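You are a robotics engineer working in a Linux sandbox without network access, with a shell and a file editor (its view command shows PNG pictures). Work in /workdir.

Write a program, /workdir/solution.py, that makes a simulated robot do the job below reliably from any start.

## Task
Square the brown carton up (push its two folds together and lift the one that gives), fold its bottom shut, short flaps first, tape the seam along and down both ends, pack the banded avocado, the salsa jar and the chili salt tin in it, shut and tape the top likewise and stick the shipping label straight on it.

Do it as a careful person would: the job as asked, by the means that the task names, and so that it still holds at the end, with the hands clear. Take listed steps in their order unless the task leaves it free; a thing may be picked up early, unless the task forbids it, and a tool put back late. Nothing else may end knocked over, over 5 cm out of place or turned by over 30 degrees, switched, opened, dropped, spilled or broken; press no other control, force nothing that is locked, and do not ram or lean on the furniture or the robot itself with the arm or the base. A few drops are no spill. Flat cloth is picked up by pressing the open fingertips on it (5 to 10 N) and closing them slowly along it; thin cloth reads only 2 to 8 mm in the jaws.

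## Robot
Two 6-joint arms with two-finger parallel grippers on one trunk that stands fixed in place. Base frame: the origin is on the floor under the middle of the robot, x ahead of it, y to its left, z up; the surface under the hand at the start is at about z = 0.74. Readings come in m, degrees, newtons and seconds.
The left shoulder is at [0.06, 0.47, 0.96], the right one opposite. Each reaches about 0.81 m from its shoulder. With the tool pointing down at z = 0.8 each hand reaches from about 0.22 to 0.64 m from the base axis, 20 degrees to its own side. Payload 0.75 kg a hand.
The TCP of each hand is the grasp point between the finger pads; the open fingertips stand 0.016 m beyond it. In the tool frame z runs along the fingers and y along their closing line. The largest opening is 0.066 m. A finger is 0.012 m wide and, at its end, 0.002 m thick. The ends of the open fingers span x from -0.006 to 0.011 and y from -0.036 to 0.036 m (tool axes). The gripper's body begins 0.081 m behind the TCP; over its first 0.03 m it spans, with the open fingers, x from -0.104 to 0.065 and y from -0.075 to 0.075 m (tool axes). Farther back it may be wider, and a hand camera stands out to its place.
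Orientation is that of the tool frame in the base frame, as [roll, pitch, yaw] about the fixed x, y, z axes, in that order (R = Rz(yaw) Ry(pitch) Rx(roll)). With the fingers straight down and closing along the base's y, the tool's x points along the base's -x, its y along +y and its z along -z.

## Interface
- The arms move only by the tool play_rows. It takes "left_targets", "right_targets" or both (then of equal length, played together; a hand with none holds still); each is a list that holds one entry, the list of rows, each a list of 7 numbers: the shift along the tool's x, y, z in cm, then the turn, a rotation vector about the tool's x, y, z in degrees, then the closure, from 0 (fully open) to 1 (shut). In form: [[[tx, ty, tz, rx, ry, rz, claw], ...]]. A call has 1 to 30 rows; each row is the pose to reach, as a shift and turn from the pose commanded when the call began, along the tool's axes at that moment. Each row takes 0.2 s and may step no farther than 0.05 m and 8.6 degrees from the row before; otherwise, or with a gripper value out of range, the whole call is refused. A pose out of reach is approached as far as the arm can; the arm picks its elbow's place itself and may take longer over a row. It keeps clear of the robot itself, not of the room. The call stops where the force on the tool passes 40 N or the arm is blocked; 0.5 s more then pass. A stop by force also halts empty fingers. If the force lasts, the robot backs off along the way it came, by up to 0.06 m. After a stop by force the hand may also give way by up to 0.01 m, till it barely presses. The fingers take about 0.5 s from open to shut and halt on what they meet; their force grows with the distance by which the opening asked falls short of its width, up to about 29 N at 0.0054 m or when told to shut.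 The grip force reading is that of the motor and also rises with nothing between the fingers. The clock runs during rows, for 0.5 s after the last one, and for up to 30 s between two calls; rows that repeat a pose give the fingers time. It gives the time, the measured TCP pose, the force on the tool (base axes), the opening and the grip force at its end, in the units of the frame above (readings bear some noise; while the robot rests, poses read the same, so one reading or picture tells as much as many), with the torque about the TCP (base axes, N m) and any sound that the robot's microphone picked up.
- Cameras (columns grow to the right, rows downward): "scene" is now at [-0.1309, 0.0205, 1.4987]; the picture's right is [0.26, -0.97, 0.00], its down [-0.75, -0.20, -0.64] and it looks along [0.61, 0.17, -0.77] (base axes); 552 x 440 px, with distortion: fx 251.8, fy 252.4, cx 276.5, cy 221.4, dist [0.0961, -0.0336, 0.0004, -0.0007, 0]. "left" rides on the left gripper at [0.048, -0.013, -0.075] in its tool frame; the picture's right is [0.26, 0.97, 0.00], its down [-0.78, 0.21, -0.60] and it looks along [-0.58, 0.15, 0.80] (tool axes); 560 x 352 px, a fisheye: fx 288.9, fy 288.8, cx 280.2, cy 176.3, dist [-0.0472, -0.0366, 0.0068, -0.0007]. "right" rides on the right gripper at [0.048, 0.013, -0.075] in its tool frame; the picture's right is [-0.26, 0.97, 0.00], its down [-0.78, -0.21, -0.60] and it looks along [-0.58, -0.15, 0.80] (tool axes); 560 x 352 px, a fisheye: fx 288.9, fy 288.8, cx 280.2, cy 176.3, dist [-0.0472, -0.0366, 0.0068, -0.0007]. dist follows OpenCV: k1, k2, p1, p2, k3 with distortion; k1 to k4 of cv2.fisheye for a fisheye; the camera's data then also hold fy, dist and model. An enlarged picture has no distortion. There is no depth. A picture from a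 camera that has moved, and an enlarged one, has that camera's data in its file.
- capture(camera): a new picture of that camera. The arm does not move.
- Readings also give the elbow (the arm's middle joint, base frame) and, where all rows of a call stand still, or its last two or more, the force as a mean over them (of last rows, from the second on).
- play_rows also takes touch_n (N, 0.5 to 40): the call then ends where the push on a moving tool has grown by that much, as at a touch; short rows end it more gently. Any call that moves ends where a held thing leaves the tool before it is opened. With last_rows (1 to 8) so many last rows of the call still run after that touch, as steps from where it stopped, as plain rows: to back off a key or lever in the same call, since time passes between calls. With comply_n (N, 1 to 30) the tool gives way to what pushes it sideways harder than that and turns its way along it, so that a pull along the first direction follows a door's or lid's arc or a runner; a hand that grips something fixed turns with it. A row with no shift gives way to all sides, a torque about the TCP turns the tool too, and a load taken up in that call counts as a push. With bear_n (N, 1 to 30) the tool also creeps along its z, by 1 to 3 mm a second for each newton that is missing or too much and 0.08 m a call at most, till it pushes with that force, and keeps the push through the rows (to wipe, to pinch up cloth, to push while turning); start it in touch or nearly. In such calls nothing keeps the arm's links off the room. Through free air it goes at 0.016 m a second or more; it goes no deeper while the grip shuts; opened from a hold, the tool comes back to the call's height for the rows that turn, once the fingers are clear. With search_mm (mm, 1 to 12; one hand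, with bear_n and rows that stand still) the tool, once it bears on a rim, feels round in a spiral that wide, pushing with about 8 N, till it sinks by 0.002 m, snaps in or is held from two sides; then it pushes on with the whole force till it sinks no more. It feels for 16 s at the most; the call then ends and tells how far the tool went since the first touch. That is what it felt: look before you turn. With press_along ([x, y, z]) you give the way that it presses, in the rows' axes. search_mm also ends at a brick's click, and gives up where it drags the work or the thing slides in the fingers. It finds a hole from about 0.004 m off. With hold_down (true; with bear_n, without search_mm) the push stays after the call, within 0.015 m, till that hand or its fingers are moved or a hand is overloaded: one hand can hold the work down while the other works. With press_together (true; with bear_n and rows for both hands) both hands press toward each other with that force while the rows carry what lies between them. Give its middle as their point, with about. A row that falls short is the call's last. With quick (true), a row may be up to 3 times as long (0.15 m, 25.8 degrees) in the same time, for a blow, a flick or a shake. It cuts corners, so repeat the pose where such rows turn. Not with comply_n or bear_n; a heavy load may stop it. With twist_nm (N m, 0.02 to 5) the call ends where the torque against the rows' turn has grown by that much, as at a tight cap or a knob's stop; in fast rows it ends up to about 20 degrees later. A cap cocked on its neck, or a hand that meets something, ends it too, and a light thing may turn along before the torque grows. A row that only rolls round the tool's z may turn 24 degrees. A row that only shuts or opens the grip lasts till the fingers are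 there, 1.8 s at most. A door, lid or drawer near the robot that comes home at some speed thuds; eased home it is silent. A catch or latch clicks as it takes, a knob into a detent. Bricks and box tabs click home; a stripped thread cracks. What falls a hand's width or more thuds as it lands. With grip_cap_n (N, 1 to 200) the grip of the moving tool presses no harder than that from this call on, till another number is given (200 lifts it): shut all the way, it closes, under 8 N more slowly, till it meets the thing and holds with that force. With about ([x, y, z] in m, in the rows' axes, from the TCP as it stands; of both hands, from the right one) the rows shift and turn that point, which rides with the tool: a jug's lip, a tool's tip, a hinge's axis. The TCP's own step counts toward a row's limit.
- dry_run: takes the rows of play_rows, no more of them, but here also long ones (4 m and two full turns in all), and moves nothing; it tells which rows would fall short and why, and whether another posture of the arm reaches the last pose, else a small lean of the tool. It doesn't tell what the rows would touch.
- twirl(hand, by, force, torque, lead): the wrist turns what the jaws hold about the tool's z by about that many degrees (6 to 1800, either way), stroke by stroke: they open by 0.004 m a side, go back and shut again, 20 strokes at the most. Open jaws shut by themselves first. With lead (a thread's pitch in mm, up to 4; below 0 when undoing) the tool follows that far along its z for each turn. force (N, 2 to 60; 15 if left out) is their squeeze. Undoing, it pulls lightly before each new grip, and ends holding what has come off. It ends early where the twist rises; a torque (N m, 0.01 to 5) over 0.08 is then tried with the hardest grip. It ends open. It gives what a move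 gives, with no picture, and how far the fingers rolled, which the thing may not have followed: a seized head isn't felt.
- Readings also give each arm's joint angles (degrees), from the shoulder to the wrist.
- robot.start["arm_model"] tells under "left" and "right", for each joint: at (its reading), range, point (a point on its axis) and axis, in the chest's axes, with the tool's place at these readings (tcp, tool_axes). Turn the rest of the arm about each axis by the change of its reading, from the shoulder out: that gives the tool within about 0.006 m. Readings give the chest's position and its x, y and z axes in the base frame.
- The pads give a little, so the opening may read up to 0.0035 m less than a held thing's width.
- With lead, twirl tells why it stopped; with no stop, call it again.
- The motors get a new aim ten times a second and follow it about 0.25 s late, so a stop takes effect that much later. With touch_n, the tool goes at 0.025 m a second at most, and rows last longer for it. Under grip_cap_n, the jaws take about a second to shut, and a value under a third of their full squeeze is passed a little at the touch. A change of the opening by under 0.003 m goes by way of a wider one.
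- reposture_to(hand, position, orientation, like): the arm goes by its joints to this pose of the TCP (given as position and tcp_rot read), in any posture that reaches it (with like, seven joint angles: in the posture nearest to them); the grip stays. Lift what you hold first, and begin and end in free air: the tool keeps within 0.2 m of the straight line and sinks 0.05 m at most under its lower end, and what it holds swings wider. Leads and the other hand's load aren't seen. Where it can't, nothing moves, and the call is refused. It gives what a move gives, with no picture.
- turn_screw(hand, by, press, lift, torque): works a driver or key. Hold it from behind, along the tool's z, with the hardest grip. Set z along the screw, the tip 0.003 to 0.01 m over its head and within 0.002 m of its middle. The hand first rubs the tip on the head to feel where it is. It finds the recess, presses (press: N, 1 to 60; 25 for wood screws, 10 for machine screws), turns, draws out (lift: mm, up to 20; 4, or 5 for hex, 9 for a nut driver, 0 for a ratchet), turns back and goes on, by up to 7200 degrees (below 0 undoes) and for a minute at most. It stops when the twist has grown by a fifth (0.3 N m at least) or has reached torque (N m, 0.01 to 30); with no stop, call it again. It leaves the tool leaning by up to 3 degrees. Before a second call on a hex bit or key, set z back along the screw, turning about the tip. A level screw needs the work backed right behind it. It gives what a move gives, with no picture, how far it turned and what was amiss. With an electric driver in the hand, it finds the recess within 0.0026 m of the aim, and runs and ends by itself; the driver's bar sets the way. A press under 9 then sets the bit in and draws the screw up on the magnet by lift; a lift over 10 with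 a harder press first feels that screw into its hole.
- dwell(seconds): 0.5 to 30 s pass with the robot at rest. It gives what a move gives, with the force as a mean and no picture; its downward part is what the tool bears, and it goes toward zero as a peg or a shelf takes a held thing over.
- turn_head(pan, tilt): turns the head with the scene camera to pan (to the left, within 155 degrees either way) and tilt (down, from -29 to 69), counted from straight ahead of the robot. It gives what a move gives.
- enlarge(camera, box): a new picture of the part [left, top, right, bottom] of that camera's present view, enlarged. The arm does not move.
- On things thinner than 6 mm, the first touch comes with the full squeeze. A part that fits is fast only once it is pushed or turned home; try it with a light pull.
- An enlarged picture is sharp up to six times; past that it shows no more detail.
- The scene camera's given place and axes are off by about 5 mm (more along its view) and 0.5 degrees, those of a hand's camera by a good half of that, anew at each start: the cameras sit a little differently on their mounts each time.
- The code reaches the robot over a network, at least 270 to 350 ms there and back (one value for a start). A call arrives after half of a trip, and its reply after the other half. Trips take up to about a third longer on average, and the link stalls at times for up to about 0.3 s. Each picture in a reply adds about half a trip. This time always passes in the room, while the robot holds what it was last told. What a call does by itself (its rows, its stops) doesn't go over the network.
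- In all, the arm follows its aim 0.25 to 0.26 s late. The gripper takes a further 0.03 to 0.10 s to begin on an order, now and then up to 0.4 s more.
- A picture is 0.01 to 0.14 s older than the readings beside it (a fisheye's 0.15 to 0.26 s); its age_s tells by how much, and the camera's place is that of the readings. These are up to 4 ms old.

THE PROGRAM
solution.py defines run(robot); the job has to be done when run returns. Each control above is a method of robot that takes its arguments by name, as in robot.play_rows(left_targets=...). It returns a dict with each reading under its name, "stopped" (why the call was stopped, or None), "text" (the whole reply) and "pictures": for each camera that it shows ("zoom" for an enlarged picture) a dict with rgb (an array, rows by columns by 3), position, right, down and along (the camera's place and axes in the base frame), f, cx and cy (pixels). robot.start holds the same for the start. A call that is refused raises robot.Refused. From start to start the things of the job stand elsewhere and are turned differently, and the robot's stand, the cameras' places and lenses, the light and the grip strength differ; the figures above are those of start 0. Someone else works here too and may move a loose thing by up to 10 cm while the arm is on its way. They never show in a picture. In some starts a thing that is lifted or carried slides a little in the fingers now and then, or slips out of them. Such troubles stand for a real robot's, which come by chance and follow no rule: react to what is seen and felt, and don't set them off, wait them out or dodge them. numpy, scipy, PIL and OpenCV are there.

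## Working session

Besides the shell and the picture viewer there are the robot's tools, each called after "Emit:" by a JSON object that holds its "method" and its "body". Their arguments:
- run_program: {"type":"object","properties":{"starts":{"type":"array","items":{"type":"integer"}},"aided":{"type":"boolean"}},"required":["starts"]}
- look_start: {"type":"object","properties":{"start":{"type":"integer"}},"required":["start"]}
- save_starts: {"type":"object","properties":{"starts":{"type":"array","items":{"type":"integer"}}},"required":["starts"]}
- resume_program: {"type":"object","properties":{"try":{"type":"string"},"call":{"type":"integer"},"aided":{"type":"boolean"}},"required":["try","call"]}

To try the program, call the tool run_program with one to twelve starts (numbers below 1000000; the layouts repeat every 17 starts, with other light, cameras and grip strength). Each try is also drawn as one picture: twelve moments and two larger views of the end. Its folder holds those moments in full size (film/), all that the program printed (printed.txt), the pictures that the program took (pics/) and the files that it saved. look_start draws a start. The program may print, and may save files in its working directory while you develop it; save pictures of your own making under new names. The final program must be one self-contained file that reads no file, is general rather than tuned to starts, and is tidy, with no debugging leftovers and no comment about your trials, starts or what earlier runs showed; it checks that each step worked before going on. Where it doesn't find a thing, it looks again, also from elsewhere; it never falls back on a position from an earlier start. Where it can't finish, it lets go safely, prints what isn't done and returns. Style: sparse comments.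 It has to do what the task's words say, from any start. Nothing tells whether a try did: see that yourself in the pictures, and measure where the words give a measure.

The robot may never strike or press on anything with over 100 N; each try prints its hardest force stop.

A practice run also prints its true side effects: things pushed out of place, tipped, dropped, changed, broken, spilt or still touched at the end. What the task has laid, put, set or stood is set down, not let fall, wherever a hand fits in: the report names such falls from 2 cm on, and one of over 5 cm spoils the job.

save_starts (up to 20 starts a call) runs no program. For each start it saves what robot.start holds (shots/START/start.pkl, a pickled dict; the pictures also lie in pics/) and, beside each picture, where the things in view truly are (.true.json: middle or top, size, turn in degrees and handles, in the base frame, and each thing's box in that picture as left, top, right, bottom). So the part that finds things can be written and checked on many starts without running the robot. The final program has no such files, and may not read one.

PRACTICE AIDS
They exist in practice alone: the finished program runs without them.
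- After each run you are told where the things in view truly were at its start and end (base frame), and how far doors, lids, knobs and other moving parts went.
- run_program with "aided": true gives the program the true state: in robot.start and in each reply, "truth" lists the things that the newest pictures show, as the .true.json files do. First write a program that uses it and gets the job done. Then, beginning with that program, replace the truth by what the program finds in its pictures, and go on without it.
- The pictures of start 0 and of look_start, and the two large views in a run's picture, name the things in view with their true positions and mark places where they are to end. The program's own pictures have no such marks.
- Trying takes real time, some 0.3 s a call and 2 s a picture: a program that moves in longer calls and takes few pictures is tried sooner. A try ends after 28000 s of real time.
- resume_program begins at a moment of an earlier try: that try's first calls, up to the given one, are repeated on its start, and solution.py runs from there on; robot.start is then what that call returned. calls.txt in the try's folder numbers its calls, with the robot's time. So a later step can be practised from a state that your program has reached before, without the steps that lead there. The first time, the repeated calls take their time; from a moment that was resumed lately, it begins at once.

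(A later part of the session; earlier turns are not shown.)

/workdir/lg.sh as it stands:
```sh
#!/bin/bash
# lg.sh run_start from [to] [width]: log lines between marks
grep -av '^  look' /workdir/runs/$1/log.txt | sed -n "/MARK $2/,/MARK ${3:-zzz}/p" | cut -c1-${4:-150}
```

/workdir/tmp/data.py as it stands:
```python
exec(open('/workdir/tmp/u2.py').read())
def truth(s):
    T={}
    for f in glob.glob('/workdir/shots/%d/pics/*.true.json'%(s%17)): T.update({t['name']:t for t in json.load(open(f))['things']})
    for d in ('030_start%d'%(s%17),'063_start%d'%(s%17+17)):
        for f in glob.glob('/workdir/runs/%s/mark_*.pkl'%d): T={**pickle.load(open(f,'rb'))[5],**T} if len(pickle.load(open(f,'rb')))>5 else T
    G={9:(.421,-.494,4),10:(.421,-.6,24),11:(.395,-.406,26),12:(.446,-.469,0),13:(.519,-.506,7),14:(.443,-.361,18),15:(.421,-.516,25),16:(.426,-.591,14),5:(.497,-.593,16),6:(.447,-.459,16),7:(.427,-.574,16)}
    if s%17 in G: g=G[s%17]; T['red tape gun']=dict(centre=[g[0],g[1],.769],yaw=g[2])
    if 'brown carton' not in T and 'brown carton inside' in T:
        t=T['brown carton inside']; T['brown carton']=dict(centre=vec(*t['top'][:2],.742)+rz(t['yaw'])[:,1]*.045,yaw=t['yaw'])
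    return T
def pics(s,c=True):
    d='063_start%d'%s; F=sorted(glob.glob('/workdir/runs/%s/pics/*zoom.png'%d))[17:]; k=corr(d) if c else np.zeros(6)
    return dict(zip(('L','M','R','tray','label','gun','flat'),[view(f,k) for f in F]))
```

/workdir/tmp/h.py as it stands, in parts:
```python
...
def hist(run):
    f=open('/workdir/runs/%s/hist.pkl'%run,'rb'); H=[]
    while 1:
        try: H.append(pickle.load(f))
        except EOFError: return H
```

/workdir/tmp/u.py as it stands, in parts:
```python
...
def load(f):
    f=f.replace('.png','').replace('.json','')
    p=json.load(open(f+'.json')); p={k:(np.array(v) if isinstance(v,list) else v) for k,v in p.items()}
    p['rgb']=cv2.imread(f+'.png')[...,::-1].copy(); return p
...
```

```bash
cd /workdir && cat src/60_flaps.py src/70_flip.py src/75_goods.py src/80_label.py
```

```text
# ---------------------------------------------------------------- the flaps

UNDERSIDE = vec(0.012, 0, -0.004)


def start_short_flap(rig, carton, name):
    """A finger's sloping back presses on the edge and draws the flap in, which also squares the walls."""
    R = tool(heading(-carton.hinge(name)[1]), 38, -90 if name == 'far' else 90)
    beyond = -carton.hinge(name)[1] * 0.019 - Z * 0.009

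    def pose(angle, over=0, force=0):
        return at_tip(carton.on_flap(name, angle, FLAP)[0] + beyond + Z * over, R, 0, -Z * force)

    rig.enter('right', [pose(0, 0.02), pose(45)])
    rig.settle('right')
    rig.move(right=[pose(0, 0.003)] + [pose(a, 0, 6) for a in range(5, 46, 10)], step=0.008)
    rig.move(right=[pose(30, 0.004), pose(15, 0.015)], step=0.01)
    rig.rise('right')


def short_flap_pose(carton, hand, holding, angle, off=0, force=0):
    """The left hand's shut fingers on the near flap, or the right hand's far finger on the far one."""
    if hand == 'left':
        swerve = np.clip(carton.yaw + 35, 0, 12)
        point, normal = carton.on_flap('near', angle, 0.04 if holding else 0.044, off + 0.002)
        return at_tip(point, tool(carton.yaw - swerve, 47), 0, -normal * force)
    point, normal = carton.on_flap('far', angle, 0.063 if holding else 0.048, off + 0.002)
    point = point - carton.u * JAWS / 2 - carton.n * (0.031 if holding else 0.012)
    return at_tip(point, tool(carton.yaw + 90, 3, 180), JAWS, -normal * force)


def press_short_flaps(rig, carton, holding):
    """Each hand folds one flap and takes the other's push; when holding, the right fingers end astride both edges."""
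    first = dict(left=carton.flaps['near'], right=carton.flaps['far'])
    for h in HANDS:
        rig.enter(h, [short_flap_pose(carton, h, holding, a, off) for a, off in ((first[h], 0.012), (105, 0))])
    rig.settle(*HANDS)
    angles = np.linspace(min(first.values()), 104, 9)
    rig.move(**{h: [short_flap_pose(carton, h, holding, max(first[h], a * gain), 0, min(5, a / 18)) for a in angles]
                for h, gain in zip(HANDS, (1.04, 1))}, step=0.008)
    leaving = HANDS[:1] if holding else HANDS
    rig.call('dwell', seconds=0.5 if holding else 5)
    rig.move(**{h: [short_flap_pose(carton, h, holding, a, off) for a, off in ((85, 0.004), (60, 0.008), (45, 0.015))]
                for h in leaving}, step=0.01)
    carton.flaps.update(dict.fromkeys(('near', 'far'), 98 if holding else 64))
    rig.park(*leaving)


def edge_pose(carton, hand, angle, over=0, force=0):
    """The finger's underside lies on a long flap's edge and pins the carton down while it drags the flap in."""
    point = carton.on_flap(hand, angle, FLAP)[0] + Z * over
    along, swerve = (-0.052, 25) if hand == 'left' else (0, 0)
    R = tool(heading(carton.hinge(hand)[1]) + swerve, np.interp(angle, (60, 90), (62, 57)))
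    contact = UNDERSIDE + Z * np.interp(angle, (55, 90), (0, 0.026))
    return point + carton.u * along - R @ contact, R, 0, -Z * force


def fold_long_flap(rig, carton, hand, to):
    first = carton.flaps[hand]
    rig.enter(hand, [edge_pose(carton, hand, first, 0.02)] + [edge_pose(carton, hand, a) for a in (0, 45, 90)])
    rig.settle(hand)
    rig.move(**{hand: [edge_pose(carton, hand, a, 0, 6) for a in np.linspace(first, to, 7)]}, step=0.007)


def leave_long_flap(rig, carton, hand):
    rig.call('dwell', seconds=12)
    rig.move(**{hand: [edge_pose(carton, hand, a, 0.004) for a in (75, 60, 45)] + [edge_pose(carton, hand, 40, 0.02)]},
             step=0.008)
    rig.rise(hand)
    carton.flaps[hand] = 48


def fold_first_long_flap(scene):
    """The right hand keeps the short flaps down meanwhile, or the long one would jam on their edges."""
    rig, carton = scene.rig, scene.carton
    press_short_flaps(rig, carton, True)
    held = scene.fitted(carton, 0.008, 1, dict(near=60), dict(far=60)).lowest('near', 'far') > 80
    carton.flaps.update(dict.fromkeys(('near', 'far'), 86 if held else 60))
    if held:
        fold_long_flap(rig, carton, 'left', 58)
        rig.rise('right')
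        rig.move(left=[edge_pose(carton, 'left', a, 0, 8) for a in (68, 79, 90)], step=0.007)
        leave_long_flap(rig, carton, 'left')


def slide_carton(rig, carton, place, yaw):
    """Takes the standing carton by its right long flap and draws it to a place."""
    point = carton.on_flap('right', carton.flaps['right'], 0.035, -CARD / 2)[0]
    goal = vec(*place[:2], carton.centre[2])
    grasp = at_tip(point, tool(carton.yaw, 10))
    way = carried(grasp, [(carton.centre, rz(carton.yaw)), (goal, rz(yaw))])
    rig.enter('right', [(grasp[0] + Z * 0.05, grasp[1], 0.04)] + way)
    rig.move(right=way[0], step=0.012)
    if rig.pinch('right') > 0.001:
        rig.move(right=way[1], step=0.01, swing=2)
        rig.settle('right')
        carton.centre, carton.yaw = goal, yaw
    rig.release('right', 0.03)
    rig.park('right')


def hold_flaps_shut(rig, carton):
    R = tool(carton.yaw - 20, 45)
    rig.enter('left', [at_tip(carton.at(-0.06, 0, 0.065), R, JAWS), at_tip(carton.at(-0.06), R)])
    rig.settle('left')
    return rig.move(left=at_tip(carton.at(-0.06, 0, 0.007), R, JAWS, -Z * 15), step=0.006) and rig.lag('left')[2] > -0.012


def fold_flaps(scene):
    """Short flaps first; all four spring half way back until they are held and taped."""
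    rig, carton = scene.rig, scene.carton
        before, astray = dict(carton.flaps), max(norm((carton.centre - scene.work)[:2]) / 0.02, abs(carton.yaw - WORK_YAW) / 8)
        if carton.lowest(*FLAPS) > 25:
            return
        if carton.flaps['left'] > 25:
            fold_long_flap(rig, carton, 'right', 90)
            leave_long_flap(rig, carton, 'right')
        elif astray > 1 + tried / 6 and carton.skew > -5:
            slide_carton(rig, carton, scene.work, WORK_YAW)
        elif carton.lowest('near', 'far') < 45:
            press_short_flaps(rig, carton, False)
            carton.skew /= 2
        else:
            fold_first_long_flap(scene)
        rig.park(*HANDS)
        scene.measure(before)
    raise Failed('the flaps did not stay folded')


def fold_bottom(scene):
    for name in ('far', 'near'):
        start_short_flap(scene.rig, scene.carton, name)
        scene.rig.park('right')
        scene.carton.flaps[name], scene.carton.skew = 20, scene.carton.skew * 0.7
        scene.measure(skew=4)
    fold_flaps(scene)


def fold_top(scene):
    scene.measure()
    fold_flaps(scene)


# ---------------------------------------------------------------- turning the carton

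def resting_height(angle, foot=HALF_DEPTH + FLAP):
    """Height of the walls' middle when the carton leans by angle from standing on an end that is foot below."""
    return TABLE + foot * cos(angle) + HALF_WIDTH * sin(angle)


def carried(grasp, frames):
    """The hand's poses while the thing that it holds goes through the frames (origin, axes)."""
    (p, R), (c0, M0) = grasp[:2], frames[0]
    return [(c + M @ M0.T @ (p - c0), M @ M0.T @ R) for c, M in frames]


def lay_way(carton, place):
    """Round the far end to the right long flap, then with the carton to its side."""
    start = carton.at(0, 0, -HALF_DEPTH)
    p, R, *_ = at_tip(carton.at(END - 0.025, -WIDTH / 2 - 0.0015) * vec(1, 1, 0) + Z * (TABLE + 0.028),
                      tool(carton.yaw + 180, 57))
    frames = [(start, rz(carton.yaw))]
    for angle, part in ((4, 0), (12, 0.3), (25, 0.6), (45, 0.85), (60, 1), (75, 1), (90, 1)):
        c = (start + (place - start) * part) * vec(1, 1, 0) + Z * (resting_height(angle) + 0.012)
        frames.append((c, rz(carton.yaw + (-90 - carton.yaw) * part) @ turn(-X * angle)))
    before = p - R[:, 2] * 0.042
    return [(before - carton.n * 0.06 + Z * 0.04, rz(-25) @ R, 0.024), (before, R)] + carried((p, R), frames)


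def lay_on_side(scene, place):
    """Takes the upturned carton by the end of a long flap on which it stands, and lays it down, mouth to the robot."""
    rig, carton = scene.rig, scene.carton
    for _ in range(4):
        way = lay_way(carton, place)
        rig.enter('left', [steady_pose(carton, 0.02)])
        rig.move(left=steady_pose(carton, 0, 12), step=0.006)
        rig.enter('right', way)
        rig.move(right=way[1], step=0.015)
        rig.settle('right')
        rig.move(right=(*way[2], None, -carton.u * 3), step=0.006)
        if rig.pinch('right') > 0.001 and norm(rig.lag('right')) < 0.012:
            rig.park('left')
            rig.move(right=way[3:], step=0.015, swing=4)
            rig.shift('right', -Z * 0.012, step=0.004)
            rig.release('right', 0.02)
            rig.shift('right', -Y * 0.05, step=0.01)
            scene.expect(Carton(vec(place[0] - HALF_DEPTH, place[1], TABLE + HALF_WIDTH), -90, WALL + 0.001, lying=True))
            rig.park('right')
            return scene.measure(reach=0.025)
        rig.release('right', 0.024)
        rig.move(right=way[1::-1], step=0.015)
        rig.park(*HANDS)
        scene.measure()
    raise Failed('the carton could not be taken by its flap')


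def stand_way(centre, yaw, place, foot, facing=WORK_YAW):
    """For the carton on its side: takes the upper flap that points to the robot and swings it upright."""
    u, v = rz(yaw)[:, 0], rz(yaw)[:, 1]
    hinge, way = centre - v * HALF_DEPTH + Z * (HALF_WIDTH - 0.002), []
    for angle in range(0, 91, 15):
        part, swing = min(1, angle / 30), rz((facing - yaw) * max(0, angle - 30) / 60)
        c = (centre + (place - centre) * part) * vec(1, 1, 0) + Z * (resting_height(90 - angle, foot) + 0.02 * part)
        R = tool(yaw + 90, 66 * (1 - angle / 90), -90)
        way.append(at_tip(c + swing @ (turn(-u * angle) @ (hinge - centre) - R[:, 2] * 0.025), swing @ R)[:2])
    return way


def stand_up(scene, place):
    """Stands the lying carton up at a place, with the end that faced the robot on top."""
    rig = scene.rig
    for _ in range(3):
        carton = scene.carton
        facing = WORK_YAW - np.clip(0.3 * carton.skew, -4, 0)
        way = stand_way(carton.centre + carton.n * HALF_DEPTH, carton.yaw, place, carton.depth - HALF_DEPTH, facing)
        p, R = way[0]
        rig.enter('right', [(p - carton.n * 0.065 - Z * 0.004, R, JAWS)] + way)
        rig.move(right=(p - Z * 0.004,))
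        rig.move(right=(p, R, 0), rows=5)
        rig.move(right=(), rows=2)
        if rig.gap('right') > 0.001:
            rig.move(right=way[1:])
            rig.shift('right', -Z * 0.017, step=0.004)
            rig.release('right', 0.03)
            scene.expect(Carton(place + Z * (TABLE + carton.depth), facing, carton.depth)).skew = carton.skew - 5 * (carton.depth > WALL + 0.01)
            rig.park('right')
            return scene.measure(reach=0.02, skew=5)
        rig.release('right')
        rig.shift('right', -carton.n * 0.065)
        rig.park('right')
        scene.measure(reach=0.025, skew=4)
    raise Failed('the carton could not be stood up')


def turn_bottom_up(scene):
    stand_up(scene, scene.work)


def turn_over(scene):
    """Leaves the carton on its taped bottom, far enough from the tray for the right hand to work in between."""
    lay_on_side(scene, vec(WORK_X, min(scene.work[1] - 0.01, -0.18), 0))
    stand_up(scene, vec(WORK_X, min(scene.work[1], scene.things['tray'].place[1] - 0.36), 0))


# ---------------------------------------------------------------- the goods

# rest: height of the thing's place over its floor; down: from there to the fingertips; slot: along, across, azimuth, tilt.
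Grasp = namedtuple('Grasp', 'rest down width force mass slot')
GRASPS = {'tin': Grasp(0.032, 0.009, 0.048, 15, 0.06, (0.033, 0.029, 65, 25)),
          'avocado': Grasp(0.027, 0.002, 0.054, 9, 0.13, (-0.033, 0.029, 115, 25)),
          'jar': Grasp(0.066, 0.01, 0.044, 18, 0.15, (0.022, -0.032, -65, 15))}


def standing_ways(scene, name, place, yaw, tilt):
    """Ways down to a good at place on which the hand stays clear of the rest, each with its clearance in mm."""
    tip, blocks = place - Z * GRASPS[name].down, scene.obstacles(name) + [TABLE_TOP]
    for azimuth in (yaw, yaw + 180) if name == 'avocado' else range(0, 360, 20):
        R = tool(azimuth, tilt)
        way = [at_tip(tip + Z * up, R)[:2] for up in (0.07, 0.035, 0)]
        room = 1000 * clearance(np.vstack([hand_points(*pose) for pose in way]), blocks)
        if room > 3:
            yield room, way


def best_carry(scene, hand, name, tilt, targets, height):
    """The best way down to the good, up to height and on to one of the targets' ways, as (rating, pick, put)."""
    good, best = scene.things[name], (0, None, None)
    targets = [(room, put) for room, put in targets if ease(hand, put) > 4]
    for room, pick in standing_ways(scene, name, good.place, good.yaw, tilt) if targets else ():
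        for space, put in targets if ease(hand, pick) > 4 else ():
            over = [within_reach(hand, vec(*p[:2], height), R) for p, R in (pick[0], put[0])]
            rating = min(room, space, ease(hand, pick[::-1] + over + put), 15) \
                - norm(rotvec(pick[0][1].T @ put[0][1])) / 100
            best = max(best, (rating, pick + over[:1], over[1:] + put), key=lambda option: option[0])
    return best


def packing_way(carton, name):
    """The hand enters in the middle between the short flaps and goes sideways only once it is past their edges."""
    grasp = GRASPS[name]
    along, across, azimuth, tilt = grasp.slot
    middle = FLAP * (sin(carton.flaps['near']) - sin(carton.flaps['far'])) / 2
    entry = carton.at(middle + 0.1 * sin(tilt) * cos(azimuth), across)
    slot = carton.at(along, across) * vec(1, 1, 0) + Z * (TABLE + max(0.008 + grasp.rest - grasp.down, 0.036))
    R = tool(carton.yaw + azimuth, tilt)
    return [at_tip(tip, R)[:2] for tip in (entry + Z * 0.03, entry - Z * 0.016, slot)]


def plan_packing(scene, name):
    height = scene.carton.centre[2] + FLAP + 0.035 + GRASPS[name].rest
    return best_carry(scene, 'right', name, GRASPS[name].slot[3], [(15, packing_way(scene.carton, name))], height)


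def plan_relay(scene, name):
    """The left hand's way with the good to a free spot from which the right hand can pack it."""
    good, tray, blocks = scene.things[name], scene.things['tray'].blocks()[0], scene.obstacles(name, 'tray')
    front = (tray.centre - np.abs(tray.axes) @ tray.half)[0] + 0.035
    spots = lattice((1000 * front, 480), (-80, 160), (1000 * TRAY_FLOOR,) * 2)[::2]
    for spot in sorted(spots, key=lambda spot: norm(spot[:2] - vec(0.33, 0.03))):
        if rim_distance(tray, spot) < good.radius * 0.7 + 0.012 or clearance(spot, blocks) < good.radius + 0.012:
            continue
        place = vec(*spot[:2], scene.floor(spot) + GRASPS[name].rest)
        for yaw in (90, 70, 110, 50, 30) if name == 'avocado' else (0,):
            trial = copy.copy(scene)
            trial.things = {**scene.things, name: copy.copy(good)}
            trial.things[name].place, trial.things[name].yaw = place, yaw
            for tilt in (25, 40, 52) if plan_packing(trial, name)[0] > 7 else ():
                plan = best_carry(scene, 'left', name, tilt, standing_ways(scene, name, place + Z * 0.001, yaw, tilt),
                                  TABLE + 0.1 + GRASPS[name].rest)
                if plan[0] > 5:
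                    return plan, trial.things[name]
    raise Failed(f'there is no way to bring the {name} to the carton')


def rim_distance(tray, spot):
    return abs((np.abs((spot - tray.centre) @ tray.axes) - tray.half)[:2].max() + 0.005)


def pick_up(scene, hand, name, pick, put):
    """Tells whether the good has arrived over the place for it."""
    rig, grasp = scene.rig, GRASPS[name]
    rig.enter(hand, [(*pick[-1], JAWS)] + pick[:-1] + pick[-1:] + put)
    if scene.moved(name):
        return False
    rig.move(**{hand: pick[1]})
    rig.settle(hand)
    rig.move(**{hand: pick[2]}, step=0.007)
    rig.move(**{hand: (None, None, 0)}, rows=3, grip_cap_n=grasp.force)
    rig.move(**{hand: ()}, rows=5)
    rig.arms[hand].load = (grasp.mass, TIP)
    if rig.holds(hand, grasp.width) and rig.move(**{hand: pick[1]}, step=0.008) \
            and rig.move(**{hand: pick[-1:] + put[:1]}, step=0.02, swing=5) and rig.holds(hand, grasp.width):
        return True
    if rig.holds(hand, grasp.width):
        rig.move(**{hand: pick[-1:] + pick[:-1]}, step=0.012)
    let_go(rig, hand, JAWS, [(rig.goal(hand)[0] + Z * 0.06,)])
    return False


def lower(rig, hand, put):
    """Tells whether the hand got all the way down."""
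    rig.move(**{hand: put[:2]}, step=0.012)
    rig.settle(hand)
    return rig.move(**{hand: put[2:]}, step=0.006) and rig.lag(hand)[2] > -0.008


def let_go(rig, hand, gap, way):
    rig.release(hand, gap)
    rig.move(**{hand: way}, step=0.012, grip_cap_n=200)
    rig.rise(hand)


def relay(scene, name):
    (_, pick, put), laid = plan_relay(scene, name)
    if pick_up(scene, 'left', name, pick, put):
        lower(scene.rig, 'left', put)
        let_go(scene.rig, 'left', JAWS, put[-2:0:-1])
        scene.things[name] = laid
    scene.rig.park('left')


def lower_into_carton(scene, name, top):
    rig = scene.rig
    for attempt in range(3):
        put = packing_way(scene.measure(), name)
        put.insert(0, (vec(*put[0][0][:2], top), put[0][1]))
        if lower(rig, 'right', put) or attempt == 2:
            break
        rig.move(right=put[-2::-1], step=0.012)
    let_go(rig, 'right', min(JAWS, GRASPS[name].width + 0.012), put[-2::-1])


def pack(scene, name):
    for _ in range(6):
        scene.find(name)
        rating, pick, put = plan_packing(scene, name)
        if rating < 4:
            relay(scene, name)
        elif pick_up(scene, 'right', name, pick, put):
            lower_into_carton(scene, name, put[0][0][2])
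            scene.things[name].place = None
            return
        else:
            scene.rig.park('right')
    raise Failed(f'the {name} could not be packed')


def pack_goods(scene):
    for name in GOODS:
        pack(scene, name)
    scene.rig.park('right')


# ---------------------------------------------------------------- the label

LABEL_LENGTH, LABEL_BITE, LABEL_ACROSS = 0.114, 0.014, 0.022


def label_way(label, carton, roll, swerve):
    """To the end of the label in the feeder; then its free end touches the carton and the fingers swing down round it."""
    grasp, laying = (tool(yaw, tilt, roll) @ turn(Y * swerve) for yaw, tilt in ((label.yaw, 65), (carton.yaw, 63)))
    along, end = rz(label.yaw)[:, 0], carton.at(LABEL_LENGTH / 2, LABEL_ACROSS, CARD)
    bite = label.place - along * (LABEL_LENGTH / 2 - LABEL_BITE)
    arc = ((39, 0.092, 0.03), (39, 0.092, 0.012), (36, 0.092, 0), (25, 0.093, 0), (13, 0.094, 0), (3, 0.094, 0))
    return [at_tip(bite - along * 0.04 + Z * 0.01, grasp, 0.024), at_tip(bite, grasp)] \
        + [at_tip(end + (Z * sin(a) - carton.u * cos(a)) * r + Z * over, laying) for a, r, over in arc]


def take_label(scene):
    """Pinches the end that stands out of the feeder and draws the label off; gives the way on which to lay it."""
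    rig = scene.rig
    for _ in range(4):
        label = scene.find('label')
        way = easiest('left', [label_way(label, scene.carton, roll, swerve)
                               for swerve in (0, 6, -6, 12, -12, 18, -18) for roll in (-90, 90)])
        rig.enter('left', way)
        rig.settle('left')
        rig.move(left=way[1], step=0.008)
        rig.settle('left')
        rig.pinch('left')
        p, back = rig.goal('left')[0], -rz(label.yaw)[:, 0]
        rig.move(left=[(p + back * b + Z * up,) for b, up in ((0.02, 0.005), (0.06, 0.015), (0.1, 0.035), (0.1, 0.085))],
                 step=0.008)
        if not scene.look_for('label', label.place, 0.03):
            return way[2:]
        rig.park('left')
    raise Failed('the label could not be taken from the feeder')


def stick_label(scene):
    rig, carton = scene.rig, scene.measure()
    way, R = take_label(scene), tool(carton.yaw + 110, 30)
    rig.move(left=[(vec(*rig.goal('left')[0][:2], way[0][0][2]),)] + way[:2], step=0.02)
    rig.settle('left')
    rig.move(left=way[2:], step=0.005)
    rig.enter('right', [at_tip(carton.at(along, LABEL_ACROSS, 0.02), R, 0) for along in (0, 0.05, -0.05)])
    rig.settle('right')
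    rig.feel('right', -Z, 5, 0.04)
    p = rig.goal('right')[0]

    def wipe(*stops):
        rig.move(right=[(p + carton.u * along + Z * up, None, None, -Z * 5 * (up == 0)) for along, up in stops], step=0.008)

    wipe((0.045, 0), (0.045, 0.012), (0, 0.012), (0, 0))
    rig.move(left=(rig.goal('left')[0] + Z * 0.003, None, 0.008), rows=4)
    rig.shift('left', -carton.u * 0.036, step=0.004)
    rig.shift('left', Z * 0.05 - carton.u * 0.03)
    rig.park('left')
    wipe((-0.05, 0), (-0.05, 0.02))
    rig.park('right')
    carton = scene.measure()
    label = Thing('label', carton.centre[2] + CARD, [(cuboid((-57, 57), (-38, 38), (0,)), 'white', 1)], 180)
    label.search(scene.eye.look(carton.centre, 0.15), scene.wood, carton.centre, 0.05)
    if label.score < 0.4 or abs(wrap(label.yaw - carton.yaw, 180)) > 15:
        raise Failed('the label does not lie straight on the carton')
```

```bash
cd /workdir && cat src/dev.py dev/aid.py; cat tmp/e.py; cat dryall.sh; cat sumup.sh
```

```text
# ================= development only
import pickle, os, copy, time, traceback
np.set_printoptions(precision=4,suppress=True,linewidth=170)
LOG=open('log.txt','w') if os.environ.get('OFFLINE') is None else None
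def fm(v,n=0,k=1): return '('+','.join('%.*f'%(n,x*k) for x in v)+')'
def mm(v): return fm(v,0,1000)
def log(*a): print(*a,file=LOG,flush=True)
DRY=False; TRUTH={}; MEM={}; NCALL=[0]; SC=[None]; PICS=True
_call=Rig.call
def call(self,name,**args):
    r=_call(self,name,**args); NCALL[0]+=1
    if 'truth' in r:
        [TRUTH.pop(k) for k in list(TRUTH) if 'carton' in k]; TRUTH.update({t['name']:t for t in r['truth']})
    t=[l[:150] for l in r['text'].split('\n') if l.strip() and not l.startswith(('left_','right_','time','chest','head','right joints','left joints')) and 'truth' not in l and not l.startswith('stops so far')]
    if t and name not in('enlarge','capture'): log('   #%d'%NCALL[0],*t[:3])
    if 'left_position' in r: pickle.dump((name,args,{k:v for k,v in r.items() if k not in('pictures',)},{h:(a.q,a.aim,a.drag,a.trim,a.push,a.offset,a.goal) for h,a in self.arms.items()},NCALL[0]),open('hist.pkl','ab'))
    return r
Rig.call=call
def smark(name,sc,**extra):
    rig,eye=sc.rig,sc.eye
    st={k:v for k,v in rig.__dict__.items() if k not in('robot','tallest')}; st['reply']={k:v for k,v in rig.reply.items() if k!='pictures'}; st['arms']={h:dict(a.__dict__) for h,a in rig.arms.items()}
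    pickle.dump((st,eye.correction,eye.whole,[],NCALL[0],dict(TRUTH)),open('mark_%s.pkl'%name,'wb'))
    extra.update(work=sc.work,gun_home=sc.gun_home,gun=sc.gun and (sc.gun.axes,sc.gun.origin))
    pickle.dump((sc.wood,{n:(t.place,t.yaw,t.height) for n,t in sc.things.items()},sc.carton and sc.carton.__dict__,extra),open('scene_%s.pkl'%name,'wb'))
    log('MARK',name,'call',NCALL[0],'t %.0f'%rig.reply['time_s'],time.strftime('%H:%M:%S'))
def sresume(robot,run,name):
    st,corr,whole,more,n,T=pickle.load(open('/workdir/runs/%s/mark_%s.pkl'%(run,name),'rb'))
    rig=Rig.__new__(Rig); A={h:Arm(h) for h in HANDS}
    for h in HANDS: A[h].__dict__.update(st['arms'][h])
    rig.robot=robot; rig.sounds=[]; rig.tallest=TABLE_TOP; rig.side=-.68; rig.__dict__.update(st); rig.arms=A; eye=Eye.__new__(Eye); eye.rig=rig; eye.correction=corr; eye.whole=whole; NCALL[0]=n; TRUTH.update(T)
    f='/workdir/runs/%s/scene_%s.pkl'%(run,name)
    if not os.path.exists(f): sc=Scene(rig,eye); sc.survey(); return sc
    sc=Scene.__new__(Scene); sc.rig,sc.eye,sc.things,sc.carton=rig,eye,known_things(),None
    sc.wood,T,C,extra=pickle.load(open(f,'rb')); MEM.update(extra); sc.work,sc.gun_home,sc.gun=extra.get('work'),extra.get('gun_home'),None
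    if extra.get('gun'): sc.gun=Gun(rig); sc.gun.seat(*extra['gun'])
    for n,t in sc.things.items(): t.place,t.yaw,t.height=T[n]
    if C: sc.carton=Carton(0,0,0); sc.carton.__dict__.update(C); sc.expect(sc.carton)
    SC[0]=sc
    return sc
def tr(n): return TRUTH.get(n)
def angles():
    s=''
    for n,t in TRUTH.items():
        if n=='brown carton': s='C%s y%.0f t%.0f'%(mm(t['centre']),t['yaw'],t['tilt'])+s
        elif n.endswith('wall'):
            if 'w=' not in s: s+=' w=%.0f'%(180-t['now'] if 'back' in n else t['now'])
        elif n.endswith('flap') and abs(t['now'])>1.5: s+=' %s%s=%.0f'%(n.split()[2][0].replace('b','k'),n.split()[3][0],t['now'])
    return s
def brief(rig,tag='',hands=HANDS):
    log(tag,*[h[0]+mm(rig.tip(h))+'e'+mm(rig.pose(h)[0]-rig.goal(h)[0])+'F'+fm(rig.force(h)) for h in hands],angles())
def away(rig):
    rig.call('turn_head',pan=-100,tilt=-25); rig.call('capture',camera='scene')
def shot(eye,name,p,r=0.15):
    if DRY: return
    v=eye.look(np.array(p,float),r); cv2.imwrite('s_%s.png'%name,(255*(v.rgb[...,::-1]/255)**.75).astype(np.uint8)); return v
def handshot(rig,h,name):
    p=rig.call('capture',camera=h)['pictures'][h]; cv2.imwrite('s_%s.png'%name,p['rgb'][...,::-1]); return p
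def guntrue(R0):
    t=tr('red tape gun'); c=vec(*t['centre']); h=vec(*t['handles'][0])-c
    def f(v):
        R=turn(v)@R0
        return np.r_[(R@vec(-0.093,-0.0175,0)-h)*1000,np.degrees(np.arccos(min(1,R[2,2])))-t['tilt'],v*.05]
    return c,turn(least_squares(f,np.zeros(3)).x)@R0
def gunlog(rig,gun,tag,k=None):
    p,R=rig.pose('right'); RG=R@gun.axes; x=(); f=(lambda P:mm(P)) if k is None else (lambda P:mm((P-k.centre-Z*CARD)@np.c_[k.u,k.n,Z]))
    if tr('red tape gun') and not DRY:
        c,Rt=guntrue(RG); x=('true',f(c+Rt@ROLLER),'dR',fm(rotvec(RG.T@Rt)),'grip',mm(Rt.T@(p-c)))
    log(tag,'goal',f(rig.goal('right')[0]+rig.goal('right')[1]@gun.roller),'est',f(p+R@gun.roller),*x,'F',fm(rig.force('right')),'g%.1f'%(rig.gap('right')*1000),angles())
TN={'tray':'goods tray','avocado':'banded avocado','jar':'salsa jar','tin':'chili salt tin','label':'shipping label','tape gun':'red tape gun','flat carton':'brown carton'}
def klog(k):
    l,r=tr('brown carton left wall'),tr('brown carton right wall'); e=''
    if l and r and not DRY:
        l,r=vec(*l['centre']),vec(*r['centre']); e='err%s y%+.1f'%(mm((k.centre-(rz(k.yaw)@turn(X*90*k.lying))[:,2]*.051-(l+r)/2)[:2]),wrap(k.yaw-heading(r-l),180))
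    log('  carton',mm(k.centre),'y%.1f s%.1f'%(k.yaw,k.skew),fm(list(k.flaps.values())),'%.2f'%k.score,e,'|',angles().partition(' t')[2][2:])
def glog(tag,n,k=None):
    t=tr(TN[n]); log('  ',tag,n,'none' if not t else (mm(vec(*t['centre']) if k is None else (vec(*t['centre'])-k.centre*vec(1,1,0))@rz(k.yaw)),'y%.0f t%.0f'%(t['yaw'],t['tilt'])))
def after(owner,name,f):
    get=(lambda:globals()[name]) if owner is None else (lambda:getattr(owner,name)); old=get()
    def new(*a,**k):
        r=old(*a,**k); f(r,*a,**k); return r
    new.__name__=name
    if owner is None: globals()[name]=new
    else: setattr(owner,name,new)
def lf(r,sc,name,near,reach):
    t=sc.things[name]; T=tr(TN[name]); e=''
    if r and T and not DRY:
        y=T['yaw']+90*(name=='label'); e='err'+mm(t.place[:2]-vec(*T['centre'][:2])-rz(y)[:2,0]*{'avocado':-.0055,'flat carton':.07}.get(name,0))+' y%+.0f'%wrap(t.yaw-y,t.period)
    log('  look',name,*((mm(t.place),'y%.0f'%t.yaw,'%.2f'%t.score,e) if r else ('NO',)))
after(Scene,'look_for',lf)
after(Carton,'fit',lambda r,k,*a:klog(k))
after(Gun,'fit',lambda r,g,*a:gunlog(g.rig,g,'  gunfit %.2f b%.0f %s'%(r,np.degrees(np.arccos(-g.axes[2,2])),mm(-g.axes.T@g.origin))))
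after(None,'plan_squaring',lambda r,*a:log('  plan %.0f'%r[0],r[1] is not None and mm(r[1]),r[2]))
after(None,'lift_fold',lambda r,rig,f,y,A,*a:brief(rig,'  lift%d'%A[-1]))
after(Rig,'feel',lambda r,rig,h,*a,**k:brief(rig,'  feel %s'%r,[h]))
after(Rig,'pinch',lambda r,rig,h:brief(rig,'  pinch %.1f'%(1000*r),[h]))
after(Rig,'release',lambda r,rig,h,*a:brief(rig,'  release',[h]))
for n in('overbend','start_short_flap','press_short_flaps','close_in','fold_long_flap','hold_flaps_shut','slide_carton','stroke'): after(None,n,lambda r,rig,*a,n=n:brief(rig,'  '+n))
for n in('run_tape','tape_shows','pick_up','lower','sight_gun','open_flat','take_label'): after(None,n,lambda r,*a,n=n:log('  '+n,r))
after(None,'lower_into_carton',lambda r,sc,n,*a:glog('in',n,sc.carton))
_move=Rig.move
def move(self,*a,**k):
    r=_move(self,*a,**k)
    if k.get('swing')==4 and SC[0] and SC[0].gun: gunlog(self,SC[0].gun,'   t',SC[0].carton)
    return r
Rig.move=move
NAMES=[s.__name__ for _,s in STEPS]
def job(robot,res=None,upto=None):
    sc=None
    try:
        if res: sc=sresume(robot,*res); first=NAMES.index(res[1])+1 if res[1] in NAMES else 0
        else: sc=set_up(robot); first=0; log([a.offset.round(1) for a in sc.rig.arms.values()],sc.eye.correction,sc.rig.side); smark('cal',sc)
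        SC[0]=sc
        for i,n in list(enumerate(NAMES))[first:]:
            MEM['step']=n; globals()[n](sc)
            if PICS: shot(sc.eye,'%d'%i,sc.carton.block().centre,.17)
            smark(n,sc)
            if n==upto: break
        else: log('ALL DONE'); return sc
    except Exception as e:
        log('FAILED',MEM.get('step'),repr(e),'' if isinstance(e,Failed) else traceback.format_exc())
        if sc: shot(sc.eye,'fail',vec(.42,-.17,.8),.3); brief(sc.rig)
    if sc: away(sc.rig)
    return sc
def sub(f,a,b,c=1):
    f=f if '/' in f else __import__('glob').glob('/workdir/src/%s*'%f)[0]
    s=open(f).read(); assert s.count(a)>=1,(f,a); open(f,'w').write(s.replace(a,b) if c==0 else s.replace(a,b,c))
def cut(f,a,b,new):
    f=f if '/' in f else __import__('glob').glob('/workdir/src/%s*'%f)[0]
    s=open(f).read(); i=s.index(a); j=s.index(b,i) if b else len(s); open(f,'w').write(s[:i]+new+s[j:])
#!/bin/bash
cd /workdir; ./mk.sh; L=${@:-$(seq 0 16)}; echo $L | tr ' ' '\n' | xargs -P2 -n1 sh -c 'python3 dry.py $0 > tmp/dry_$0.txt 2>&1'; for i in $L; do cat tmp/dry_$i.txt; done | cut -c1-220 | sed 's/commands<//'
#!/bin/bash
# sumup.sh run : one-line status per start
for d in /workdir/runs/$1_start*; do echo "$(basename $d): $(grep -a '^MARK' $d/log.txt | tail -1 | cut -d' ' -f2-6) | $(grep -a 'FAILED\|ALL DONE' $d/log.txt | cut -c1-110) | stops $(grep -ac 'stopped in' $d/log.txt) open $(grep -a 'open_flat' $d/log.txt | cut -c13 | tr -d '\n') short $(grep -ac 'press_short' $d/log.txt) long $(grep -ac 'fold_long' $d/log.txt) slide $(grep -ac 'slide_carton' $d/log.txt) tape $(grep -a 'run_tape' $d/log.txt | cut -c12 | tr -d '\n') shows $(grep -a 'tape_shows' $d/log.txt | cut -c14 | tr -d '\n')"; done
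```

```bash
cd /workdir && nproc; for r in 063 072 078 079; do for d in runs/${r}_start*; do echo $d $(grep -a '^MARK' $d/log.txt | awk '{print $2":"$NF}' | tr '\n' ' ') $(stat -c %y $d/log.txt | cut -c12-19); done; done; ls runs/079_start7 | head -50
```

```text
2
runs/063_start17 cal:58.9 seen:58.9 12:58:36
runs/063_start18 cal:55.9 seen:55.9 12:57:43
runs/063_start19 cal:55.8 seen:55.8 12:57:45
runs/063_start20 cal:57.5 seen:57.5 12:57:26
runs/063_start21 cal:58.9 seen:58.9 12:57:48
runs/063_start22 cal:61.0 12:58:30
runs/063_start23 cal:56.7 12:58:20
runs/063_start24 cal:54.9 12:58:30
runs/063_start25 cal:57.2 12:58:50
runs/072_start26 cal:56.8 15:05:32
runs/072_start27 cal:57.2 15:07:23
runs/072_start28 cal:55.5 15:05:24
runs/072_start29 cal:56.6 15:07:22
runs/072_start30 cal:55.6 15:07:21
runs/072_start31 cal:57.1 15:07:22
runs/072_start32 cal:55.0 15:05:27
runs/072_start33 cal:53.9 15:05:35
runs/078_start2 cal:16:30:47 square_up:16:32:59 turn_bottom_up:16:33:21 fold_bottom:16:35:24 16:37:36
runs/078_start3 cal:16:30:45 square_up:16:32:35 turn_bottom_up:16:33:01 fold_bottom:16:34:58 16:35:02
runs/078_start4 cal:16:30:45 square_up:16:32:35 turn_bottom_up:16:32:58 fold_bottom:16:34:52 16:39:12
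runs/078_start6 cal:16:30:45 square_up:16:32:13 turn_bottom_up:16:32:39 fold_bottom:16:34:38 tape_bottom:16:36:55 16:38:26
runs/079_start2 cal:17:28:05 square_up:17:32:47 turn_bottom_up:17:33:32 fold_bottom:17:38:11 tape_bottom:17:42:14 turn_over:17:44:17 pack_goods:17:50:33 fold_top:17:54:48 tape_top:17:58:29 stick_label:18:01:09 18:01:09
runs/079_start4 cal:17:28:08 square_up:17:31:58 turn_bottom_up:17:32:50 fold_bottom:17:37:28 tape_bottom:17:41:21 turn_over:17:43:26 pack_goods:17:49:34 fold_top:17:54:27 tape_top:17:58:16 stick_label:18:00:53 18:00:53
runs/079_start7 cal:17:27:59 square_up:17:32:38 turn_bottom_up:17:33:20 fold_bottom:17:38:00 tape_bottom:17:42:01 turn_over:17:44:06 pack_goods:17:48:43 fold_top:17:53:33 18:04:28
runs/079_start8 cal:17:28:00 square_up:17:34:05 turn_bottom_up:17:34:48 fold_bottom:17:39:27 tape_bottom:17:43:37 turn_over:17:45:46 pack_goods:17:52:24 fold_top:17:56:58 tape_top:18:00:34 stick_label:18:03:30 18:03:30
calls.txt
film
film.png
hist.pkl
log.txt
mark_cal.pkl
mark_fold_bottom.pkl
mark_fold_top.pkl
mark_pack_goods.pkl
mark_square_up.pkl
mark_tape_bottom.pkl
mark_turn_bottom_up.pkl
mark_turn_over.pkl
pics
printed.txt
s_0.png
s_1.png
s_2.png
s_3.png
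s_4.png
s_5.png
s_6.png
s_fail.png
scene_cal.pkl
scene_fold_bottom.pkl
scene_fold_top.pkl
scene_pack_goods.pkl
scene_square_up.pkl
scene_tape_bottom.pkl
scene_turn_bottom_up.pkl
scene_turn_over.pkl
solution.py
```

```bash
cd /workdir && head -5 runs/079_start2/calls.txt | cut -c1-200; tail -3 runs/079_start2/calls.txt | cut -c1-200; awk '{print $2,$3,$4}' runs/079_start2/calls.txt | head -3; ls runs/079_start2/pics | wc -l; grep -c carton runs/079_start2/log.txt; cat runs/079_start2/printed.txt | head; cat dry.py | head -80
```

```text
1 1.7 s reposture_to
2 4.0 s reposture_to
3 5.4 s turn_head
4 5.8 s capture
5 8.3 s reposture_to
592 1367.4 s enlarge
593 1368.6 s enlarge
594 1369.2 s enlarge
1.7 s reposture_to
4.0 s reposture_to
5.4 s turn_head
270
62
"kinematic dry run of the job on a fake layout: dry.py layout [v]"
import os,sys,shutil,glob,json; S=int(sys.argv[1]); D='/tmp/dry%d'%S; shutil.rmtree(D,ignore_errors=True); os.makedirs(D); src=open('/workdir/solution.py').read(); os.chdir(D)
exec(compile(src,'/workdir/solution.py','exec'))
d=open('/workdir/tmp/data.py').read(); exec(d[d.index('def truth'):d.index('def pics')]); T0=truth(S)
class Robot:
    class Refused(Exception): pass
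    start=pickle.load(open('/workdir/shots/%d/start.pkl'%S,'rb'))
def fake(self,name,**a):
    r=dict(self.reply); r.update(stopped=None,text=''); r.pop('truth',None); NCALL[0]+=1; self.sounds.append('rip')
    for h in HANDS:
        arm=self.arms[h]; T=a.get(h+'_targets')
        if T:
            last=np.zeros(7)
            for t in np.array(T[0]):
                if norm(t[:3]-last[:3])>5 or norm(rotvec(turn(last[3:6]).T@turn(t[3:6])))>8.6: log('!! STEP',h,NCALL[0],t-last)
                last=t
        if T or a.get('hand')==h:
            q=arm.q-arm.offset; p,R,_=forward(h,q)
            r[h+'_position']=p; r[h+'_tcp_rot']=Rotation.from_matrix(R).as_euler('xyz',degrees=True); r[h+'_joint angles']=np.insert(q,2,0); r[h+'_finger_gap']=max(arm.jaws,.003)
    self.reply=r
    return dict(r,pictures={'scene':None})
NEAR={}
def where():
    f=sys._getframe(); n=[]
    while f:
        if f.f_code.co_filename.endswith('solution.py') and f.f_code.co_name not in('new','move','play','<lambda>','job','run','shift','follow','<module>','commands','told','note'): n.append(f.f_code.co_name)
        f=f.f_back
    return '<'.join(n[:4])
def note(k,v,lim):
    if v<lim: k=(MEM.get('step'),)+k; NEAR[k]=min(NEAR.get(k,(99,)),(round(v),where()))
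_told=Arm.told
def told(self,q,push):
    r=_told(self,q,push); sc=SC[0]
    if sc:
        h=self.hand; p,R,_=forward(h,q); w=where(); P=sc.rig.body(h,[(p,R,self.jaws)]); c=self.aim+self.drag
        note((h,'range'),min((c-LOW).min(),(HIGH-c).min()),3); note((h,'stretch'),1000*(.6-stretch(h,p,R)),3)
        for n,t in sc.things.items():
            if t.place is None or n=='flat carton' or n=='tape gun' and h=='right' and(sc.gun or 'gun' in w) or n in GOODS and any(x in w for x in('pick_up','lower','let_go','relay')) or n=='label' and 'label' in MEM['step']: continue
            note((h,n),1000*clearance(P,t.blocks()),5)
        for n,b in zip(('platform','leaflet','wall'),sc.obstacles('carton')[-3:]): note((h,n),1000*clearance(P,[b]),5)
        if sc.carton and ('swing' in w or 'sight' in w): note((h,'carton'),1000*clearance(P,[sc.carton.block()]),5)
        o='left' if h=='right' else 'right'; A=sc.rig.arms[o]
        if norm(A.goal[0]-p)<.4: note((h,'other'),1000*cKDTree(P).query(sc.rig.body(o,[(*A.goal,A.jaws)]))[0].min(),12)
    return r
from scipy.spatial import cKDTree
_posture=posture
def posture(h,way,now=None):
    q,m=_posture(h,way,now)
    if now is not None:
        note((h,'posture'),m,4)
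        if q is not None: m=max(m,0)
    return q,m
Arm.told=told
def look_for(self,name,near,reach):
    t=self.things[name]
    if t.place is None: T=T0[TN[name]]; t.yaw=T['yaw']+90*(name=='label'); t.place=vec(*T['centre'][:2],t.height)+rz(t.yaw)[:,0]*{'avocado':-.0055,'flat carton':.07}.get(name,0)
    return not(name=='label' and reach<.05)
RND=np.random.default_rng(S+int(os.environ.get('SEED',0))*17)
def kfit(k,view,reach,skew):
    k.score=1; k.skew=0 if k.flaps['near']>40 else k.skew
    if reach>.01 and not hasattr(k,'c0'): k.c0=k.centre,k.yaw
    if reach>.01: k.centre=k.c0[0]+np.r_[RND.uniform(-.008,.008,2),0]+k.n*.015*(k.flaps['left']>20); k.yaw=k.c0[1]+RND.uniform(-3,3)
after(None,'slide_carton',lambda r,rig,k,*a:k.__dict__.pop('c0',0))
def search(t,*a): t.score=1; t.yaw=WORK_YAW
def feel(self,h,way,force,most,step=0): self.shift(h,way*.012,self.arms[h].push+way*force); return True
Scene.look_for=look_for; Carton.fit=kfit; Thing.search=search; wood_tone=lambda v:np.zeros(3); Rig.holds=lambda *a,**k:True; Eye.look=lambda *a:None
calibrate=lambda *a:None; Gun.fit=lambda *a:1; tape_shows=lambda *a:True
Scene.table_end=lambda s:-[.735,.765,.735,.685,.765,.765,.765,.765,.78,.78,.845,.735,.78,.83,.685,.83,.815][S%17]
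DRY=True; Rig.call=fake; Rig.feel=feel
t0=time.time(); run(Robot())
print(S,'calls',NCALL[0],'%.0fs'%(time.time()-t0),*[l.rstrip() for l in open('log.txt') if '!!' in l or 'FAILED' in l or 'plan' in l or len(sys.argv)>2 or l.startswith('  File')][:60],sep=' | ')
for k,v in NEAR.items(): print('    ',*k,*v)
```

```bash
cd /workdir && cat > tmp/cpu.py <<'E'
import pickle,sys,numpy as np
d='runs/'+sys.argv[1]
L=[l.split() for l in open(d+'/calls.txt')]; L=[l for l in L if l[0].isdigit()]
T={int(l[0]):(float(l[1]),l[3]) for l in L}
H={}
f=open(d+'/hist.pkl','rb')
try:
    while 1:
        x=pickle.load(f); H[x[4]]=x
except EOFError: pass
tot=0; big=[]; rows=0
for n in sorted(T):
    if n-1 not in T: continue
    dt=T[n][0]-T[n-1][0]; k=T[n][1]
    if k=='enlarge': e=dt-.6
    elif k=='play_rows' and n in H:
        a=H[n][1]; r=len((a.get('left_targets') or a.get('right_targets'))[0]); e=dt-r*.2-.9; rows+=r
    else: continue
    tot+=max(e,0)
    if e>4: big.append((n,round(e)))
print(tot,rows,big)
E
python3 tmp/cpu.py 079_start2; python3 tmp/cpu.py 079_start8; python3 tmp/cpu.py 078_start6
```

```text
89.00000000000487 3486 [(59, 10)]
116.7000000000046 3669 [(59, 9), (83, 7), (594, 6)]
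35.70000000000051 1637 []
```

```bash
cd /workdir && for r in 063 072; do for d in runs/${r}_start*; do echo $d $(stat -c '%w' $d | cut -c12-19) $(stat -c '%w' $d/log.txt | cut -c12-19) $(stat -c %y $d/mark_cal.pkl | cut -c12-19) $(stat -c %y $d/log.txt | cut -c12-19) $(stat -c %y $d/film.png | cut -c12-19); done; done; for d in runs/079* runs/078*; do echo $d $(stat -c '%w' $d | cut -c12-19) $(stat -c '%w' $d/log.txt | cut -c12-19) $(stat -c %y $d/mark_cal.pkl | cut -c12-19) $(stat -c %y $d/log.txt | cut -c12-19) $(stat -c %y $d/film.png | cut -c12-19); done
```

```text
runs/063_start17 12:57:29 12:57:30 12:58:30 12:58:36 00:00:00
runs/063_start18 12:56:47 12:56:48 12:57:38 12:57:43 00:00:00
runs/063_start19 12:56:48 12:56:49 12:57:40 12:57:45 00:00:00
runs/063_start20 12:56:27 12:56:28 12:57:20 12:57:26 00:00:00
runs/063_start21 12:56:47 12:56:48 12:57:41 12:57:48 00:00:00
runs/063_start22 12:57:28 12:57:28 12:58:30 12:58:30 00:00:00
runs/063_start23 12:57:23 12:57:24 12:58:20 12:58:20 00:00:00
runs/063_start24 12:57:30 12:57:34 12:58:30 12:58:30 00:00:00
runs/063_start25 12:57:48 12:57:49 12:58:50 12:58:50 00:00:00
runs/072_start26 15:03:18 15:03:19 15:05:32 15:05:32 00:00:00
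runs/072_start27 15:05:48 15:05:49 15:07:23 15:07:23 00:00:00
runs/072_start28 15:03:16 15:03:17 15:05:24 15:05:24 00:00:00
runs/072_start29 15:05:48 15:05:49 15:07:22 15:07:22 00:00:00
runs/072_start30 15:05:51 15:05:52 15:07:21 15:07:21 00:00:00
runs/072_start31 15:05:50 15:05:51 15:07:22 15:07:22 00:00:00
runs/072_start32 15:03:18 15:03:19 15:05:27 15:05:27 00:00:00
runs/072_start33 15:03:21 15:03:22 15:05:35 15:05:35 00:00:00
runs/079_start2 17:26:06 17:26:07 17:28:05 18:01:09 00:00:00
runs/079_start4 17:26:08 17:26:09 17:28:08 18:00:53 00:00:00
runs/079_start7 17:26:01 17:26:03 17:27:59 18:04:28 00:00:00
runs/079_start8 17:25:56 17:25:58 17:28:00 18:03:30 00:00:00
runs/078_start2 16:29:28 16:29:29 16:30:47 16:37:36 00:00:00
runs/078_start3 16:29:29 16:29:30 16:30:45 16:35:02 00:00:00
runs/078_start4 16:29:27 16:29:28 16:30:45 16:39:12 00:00:00
runs/078_start6 16:29:28 16:29:29 16:30:45 16:38:26 00:00:00
```

```bash
cd /workdir && ls runs/070_start0/*.png runs/071_start0/*.png; ./lg.sh 079_start8 tape_top stick_label 200 | grep -v "^ *\[\|array" | head -40
```

```text
runs/070_start0/film.png
runs/070_start0/s_0far.png
runs/070_start0/s_1near.png
runs/070_start0/s_2.png
runs/070_start0/s_2h.png
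runs/070_start0/s_3.png
runs/070_start0/s_40.png
runs/070_start0/s_41.png
runs/070_start0/s_42.png
runs/070_start0/s_43.png
runs/070_start0/s_5h.png
runs/071_start0/film.png
runs/071_start0/s_0.png
runs/071_start0/s_10.png
runs/071_start0/s_11.png
runs/071_start0/s_12.png
runs/071_start0/s_13.png
runs/071_start0/s_2.png
runs/071_start0/s_3.png
runs/071_start0/s_4.png
runs/071_start0/s_50.png
runs/071_start0/s_51.png
runs/071_start0/s_52.png
runs/071_start0/s_6.png
runs/071_start0/s_7.png
MARK tape_top call 576 t 1333 18:00:34
  carton (379,-172,843) y-34.3 s-0.0 (90,90,90,90) 0.45  |  kt=90 w=89 rt=90 lt=90 ft=90 kb=90
  carton (381,-172,843) y-35.2 s-0.9 (90,90,90,90) 0.44  |  kt=90 w=89 rt=90 lt=90 ft=90 kb=90
  carton (381,-172,843) y-35.2 s-0.9 (90,90,90,90) 0.45  |  kt=90 w=89 rt=90 lt=90 ft=90 kb=90
  carton (380,-173,843) y-34.5 s1.0 (90,90,90,90) 0.44  |  kt=90 w=89 rt=90 lt=90 ft=90 kb=90
  carton (380,-173,843) y-34.4 s0.9 (90,90,90,90) 0.45  |  kt=90 w=89 rt=90 lt=90 ft=90 kb=90
  carton (380,-173,843) y-34.5 s-1.0 (90,90,90,90) 0.42  |  kt=90 w=89 rt=90 lt=90 ft=90 kb=90
  carton (381,-172,843) y-35.2 s-0.8 (90,90,90,90) 0.45  |  kt=90 w=89 rt=90 lt=90 ft=90 kb=90
  pinch 6.5 l(520,82,816)e(0,-3,1)F(-4,3,5) C(420,-113,792) y-35 t90 ft=90 fb=90 lt=90 w=89 lb=90 kt=90 kb=90
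  feel True r(393,-153,851)e(-1,1,0)F(2,2,10) C(420,-113,792) y-36 t90 ft=90 lt=90 kt=90 w=89 lb=90 fb=90 kb=90
  carton (368,-161,843) y-34.5 s-1.2 (90,90,90,90) 0.46  |  kt=90 w=89 rt=90 lt=90 ft=90 kb=90
  carton (368,-161,843) y-34.4 s-1.1 (90,90,90,90) 0.43  |  kt=90 w=89 rt=90 lt=90 ft=90 kb=90
  carton (368,-161,843) y-34.6 s-1.1 (90,90,90,90) 0.44  |  kt=90 w=89 rt=90 lt=90 ft=90 kb=90
  carton (368,-162,843) y-34.1 s-1.3 (90,90,90,90) 0.42  |  kt=90 w=89 rt=90 lt=90 ft=90 kb=90
  carton (368,-161,843) y-34.4 s-1.1 (90,90,90,90) 0.45  |  kt=90 w=89 rt=90 lt=90 ft=90 kb=90
  carton (367,-162,843) y-33.9 s-1.1 (90,90,90,90) 0.42  |  kt=90 w=89 rt=90 lt=90 ft=90 kb=90
  carton (368,-161,843) y-34.5 s-1.0 (90,90,90,90) 0.44  |  kt=90 w=89 rt=90 lt=90 ft=90 kb=90
MARK stick_label call 633 t 1450 18:03:30
```

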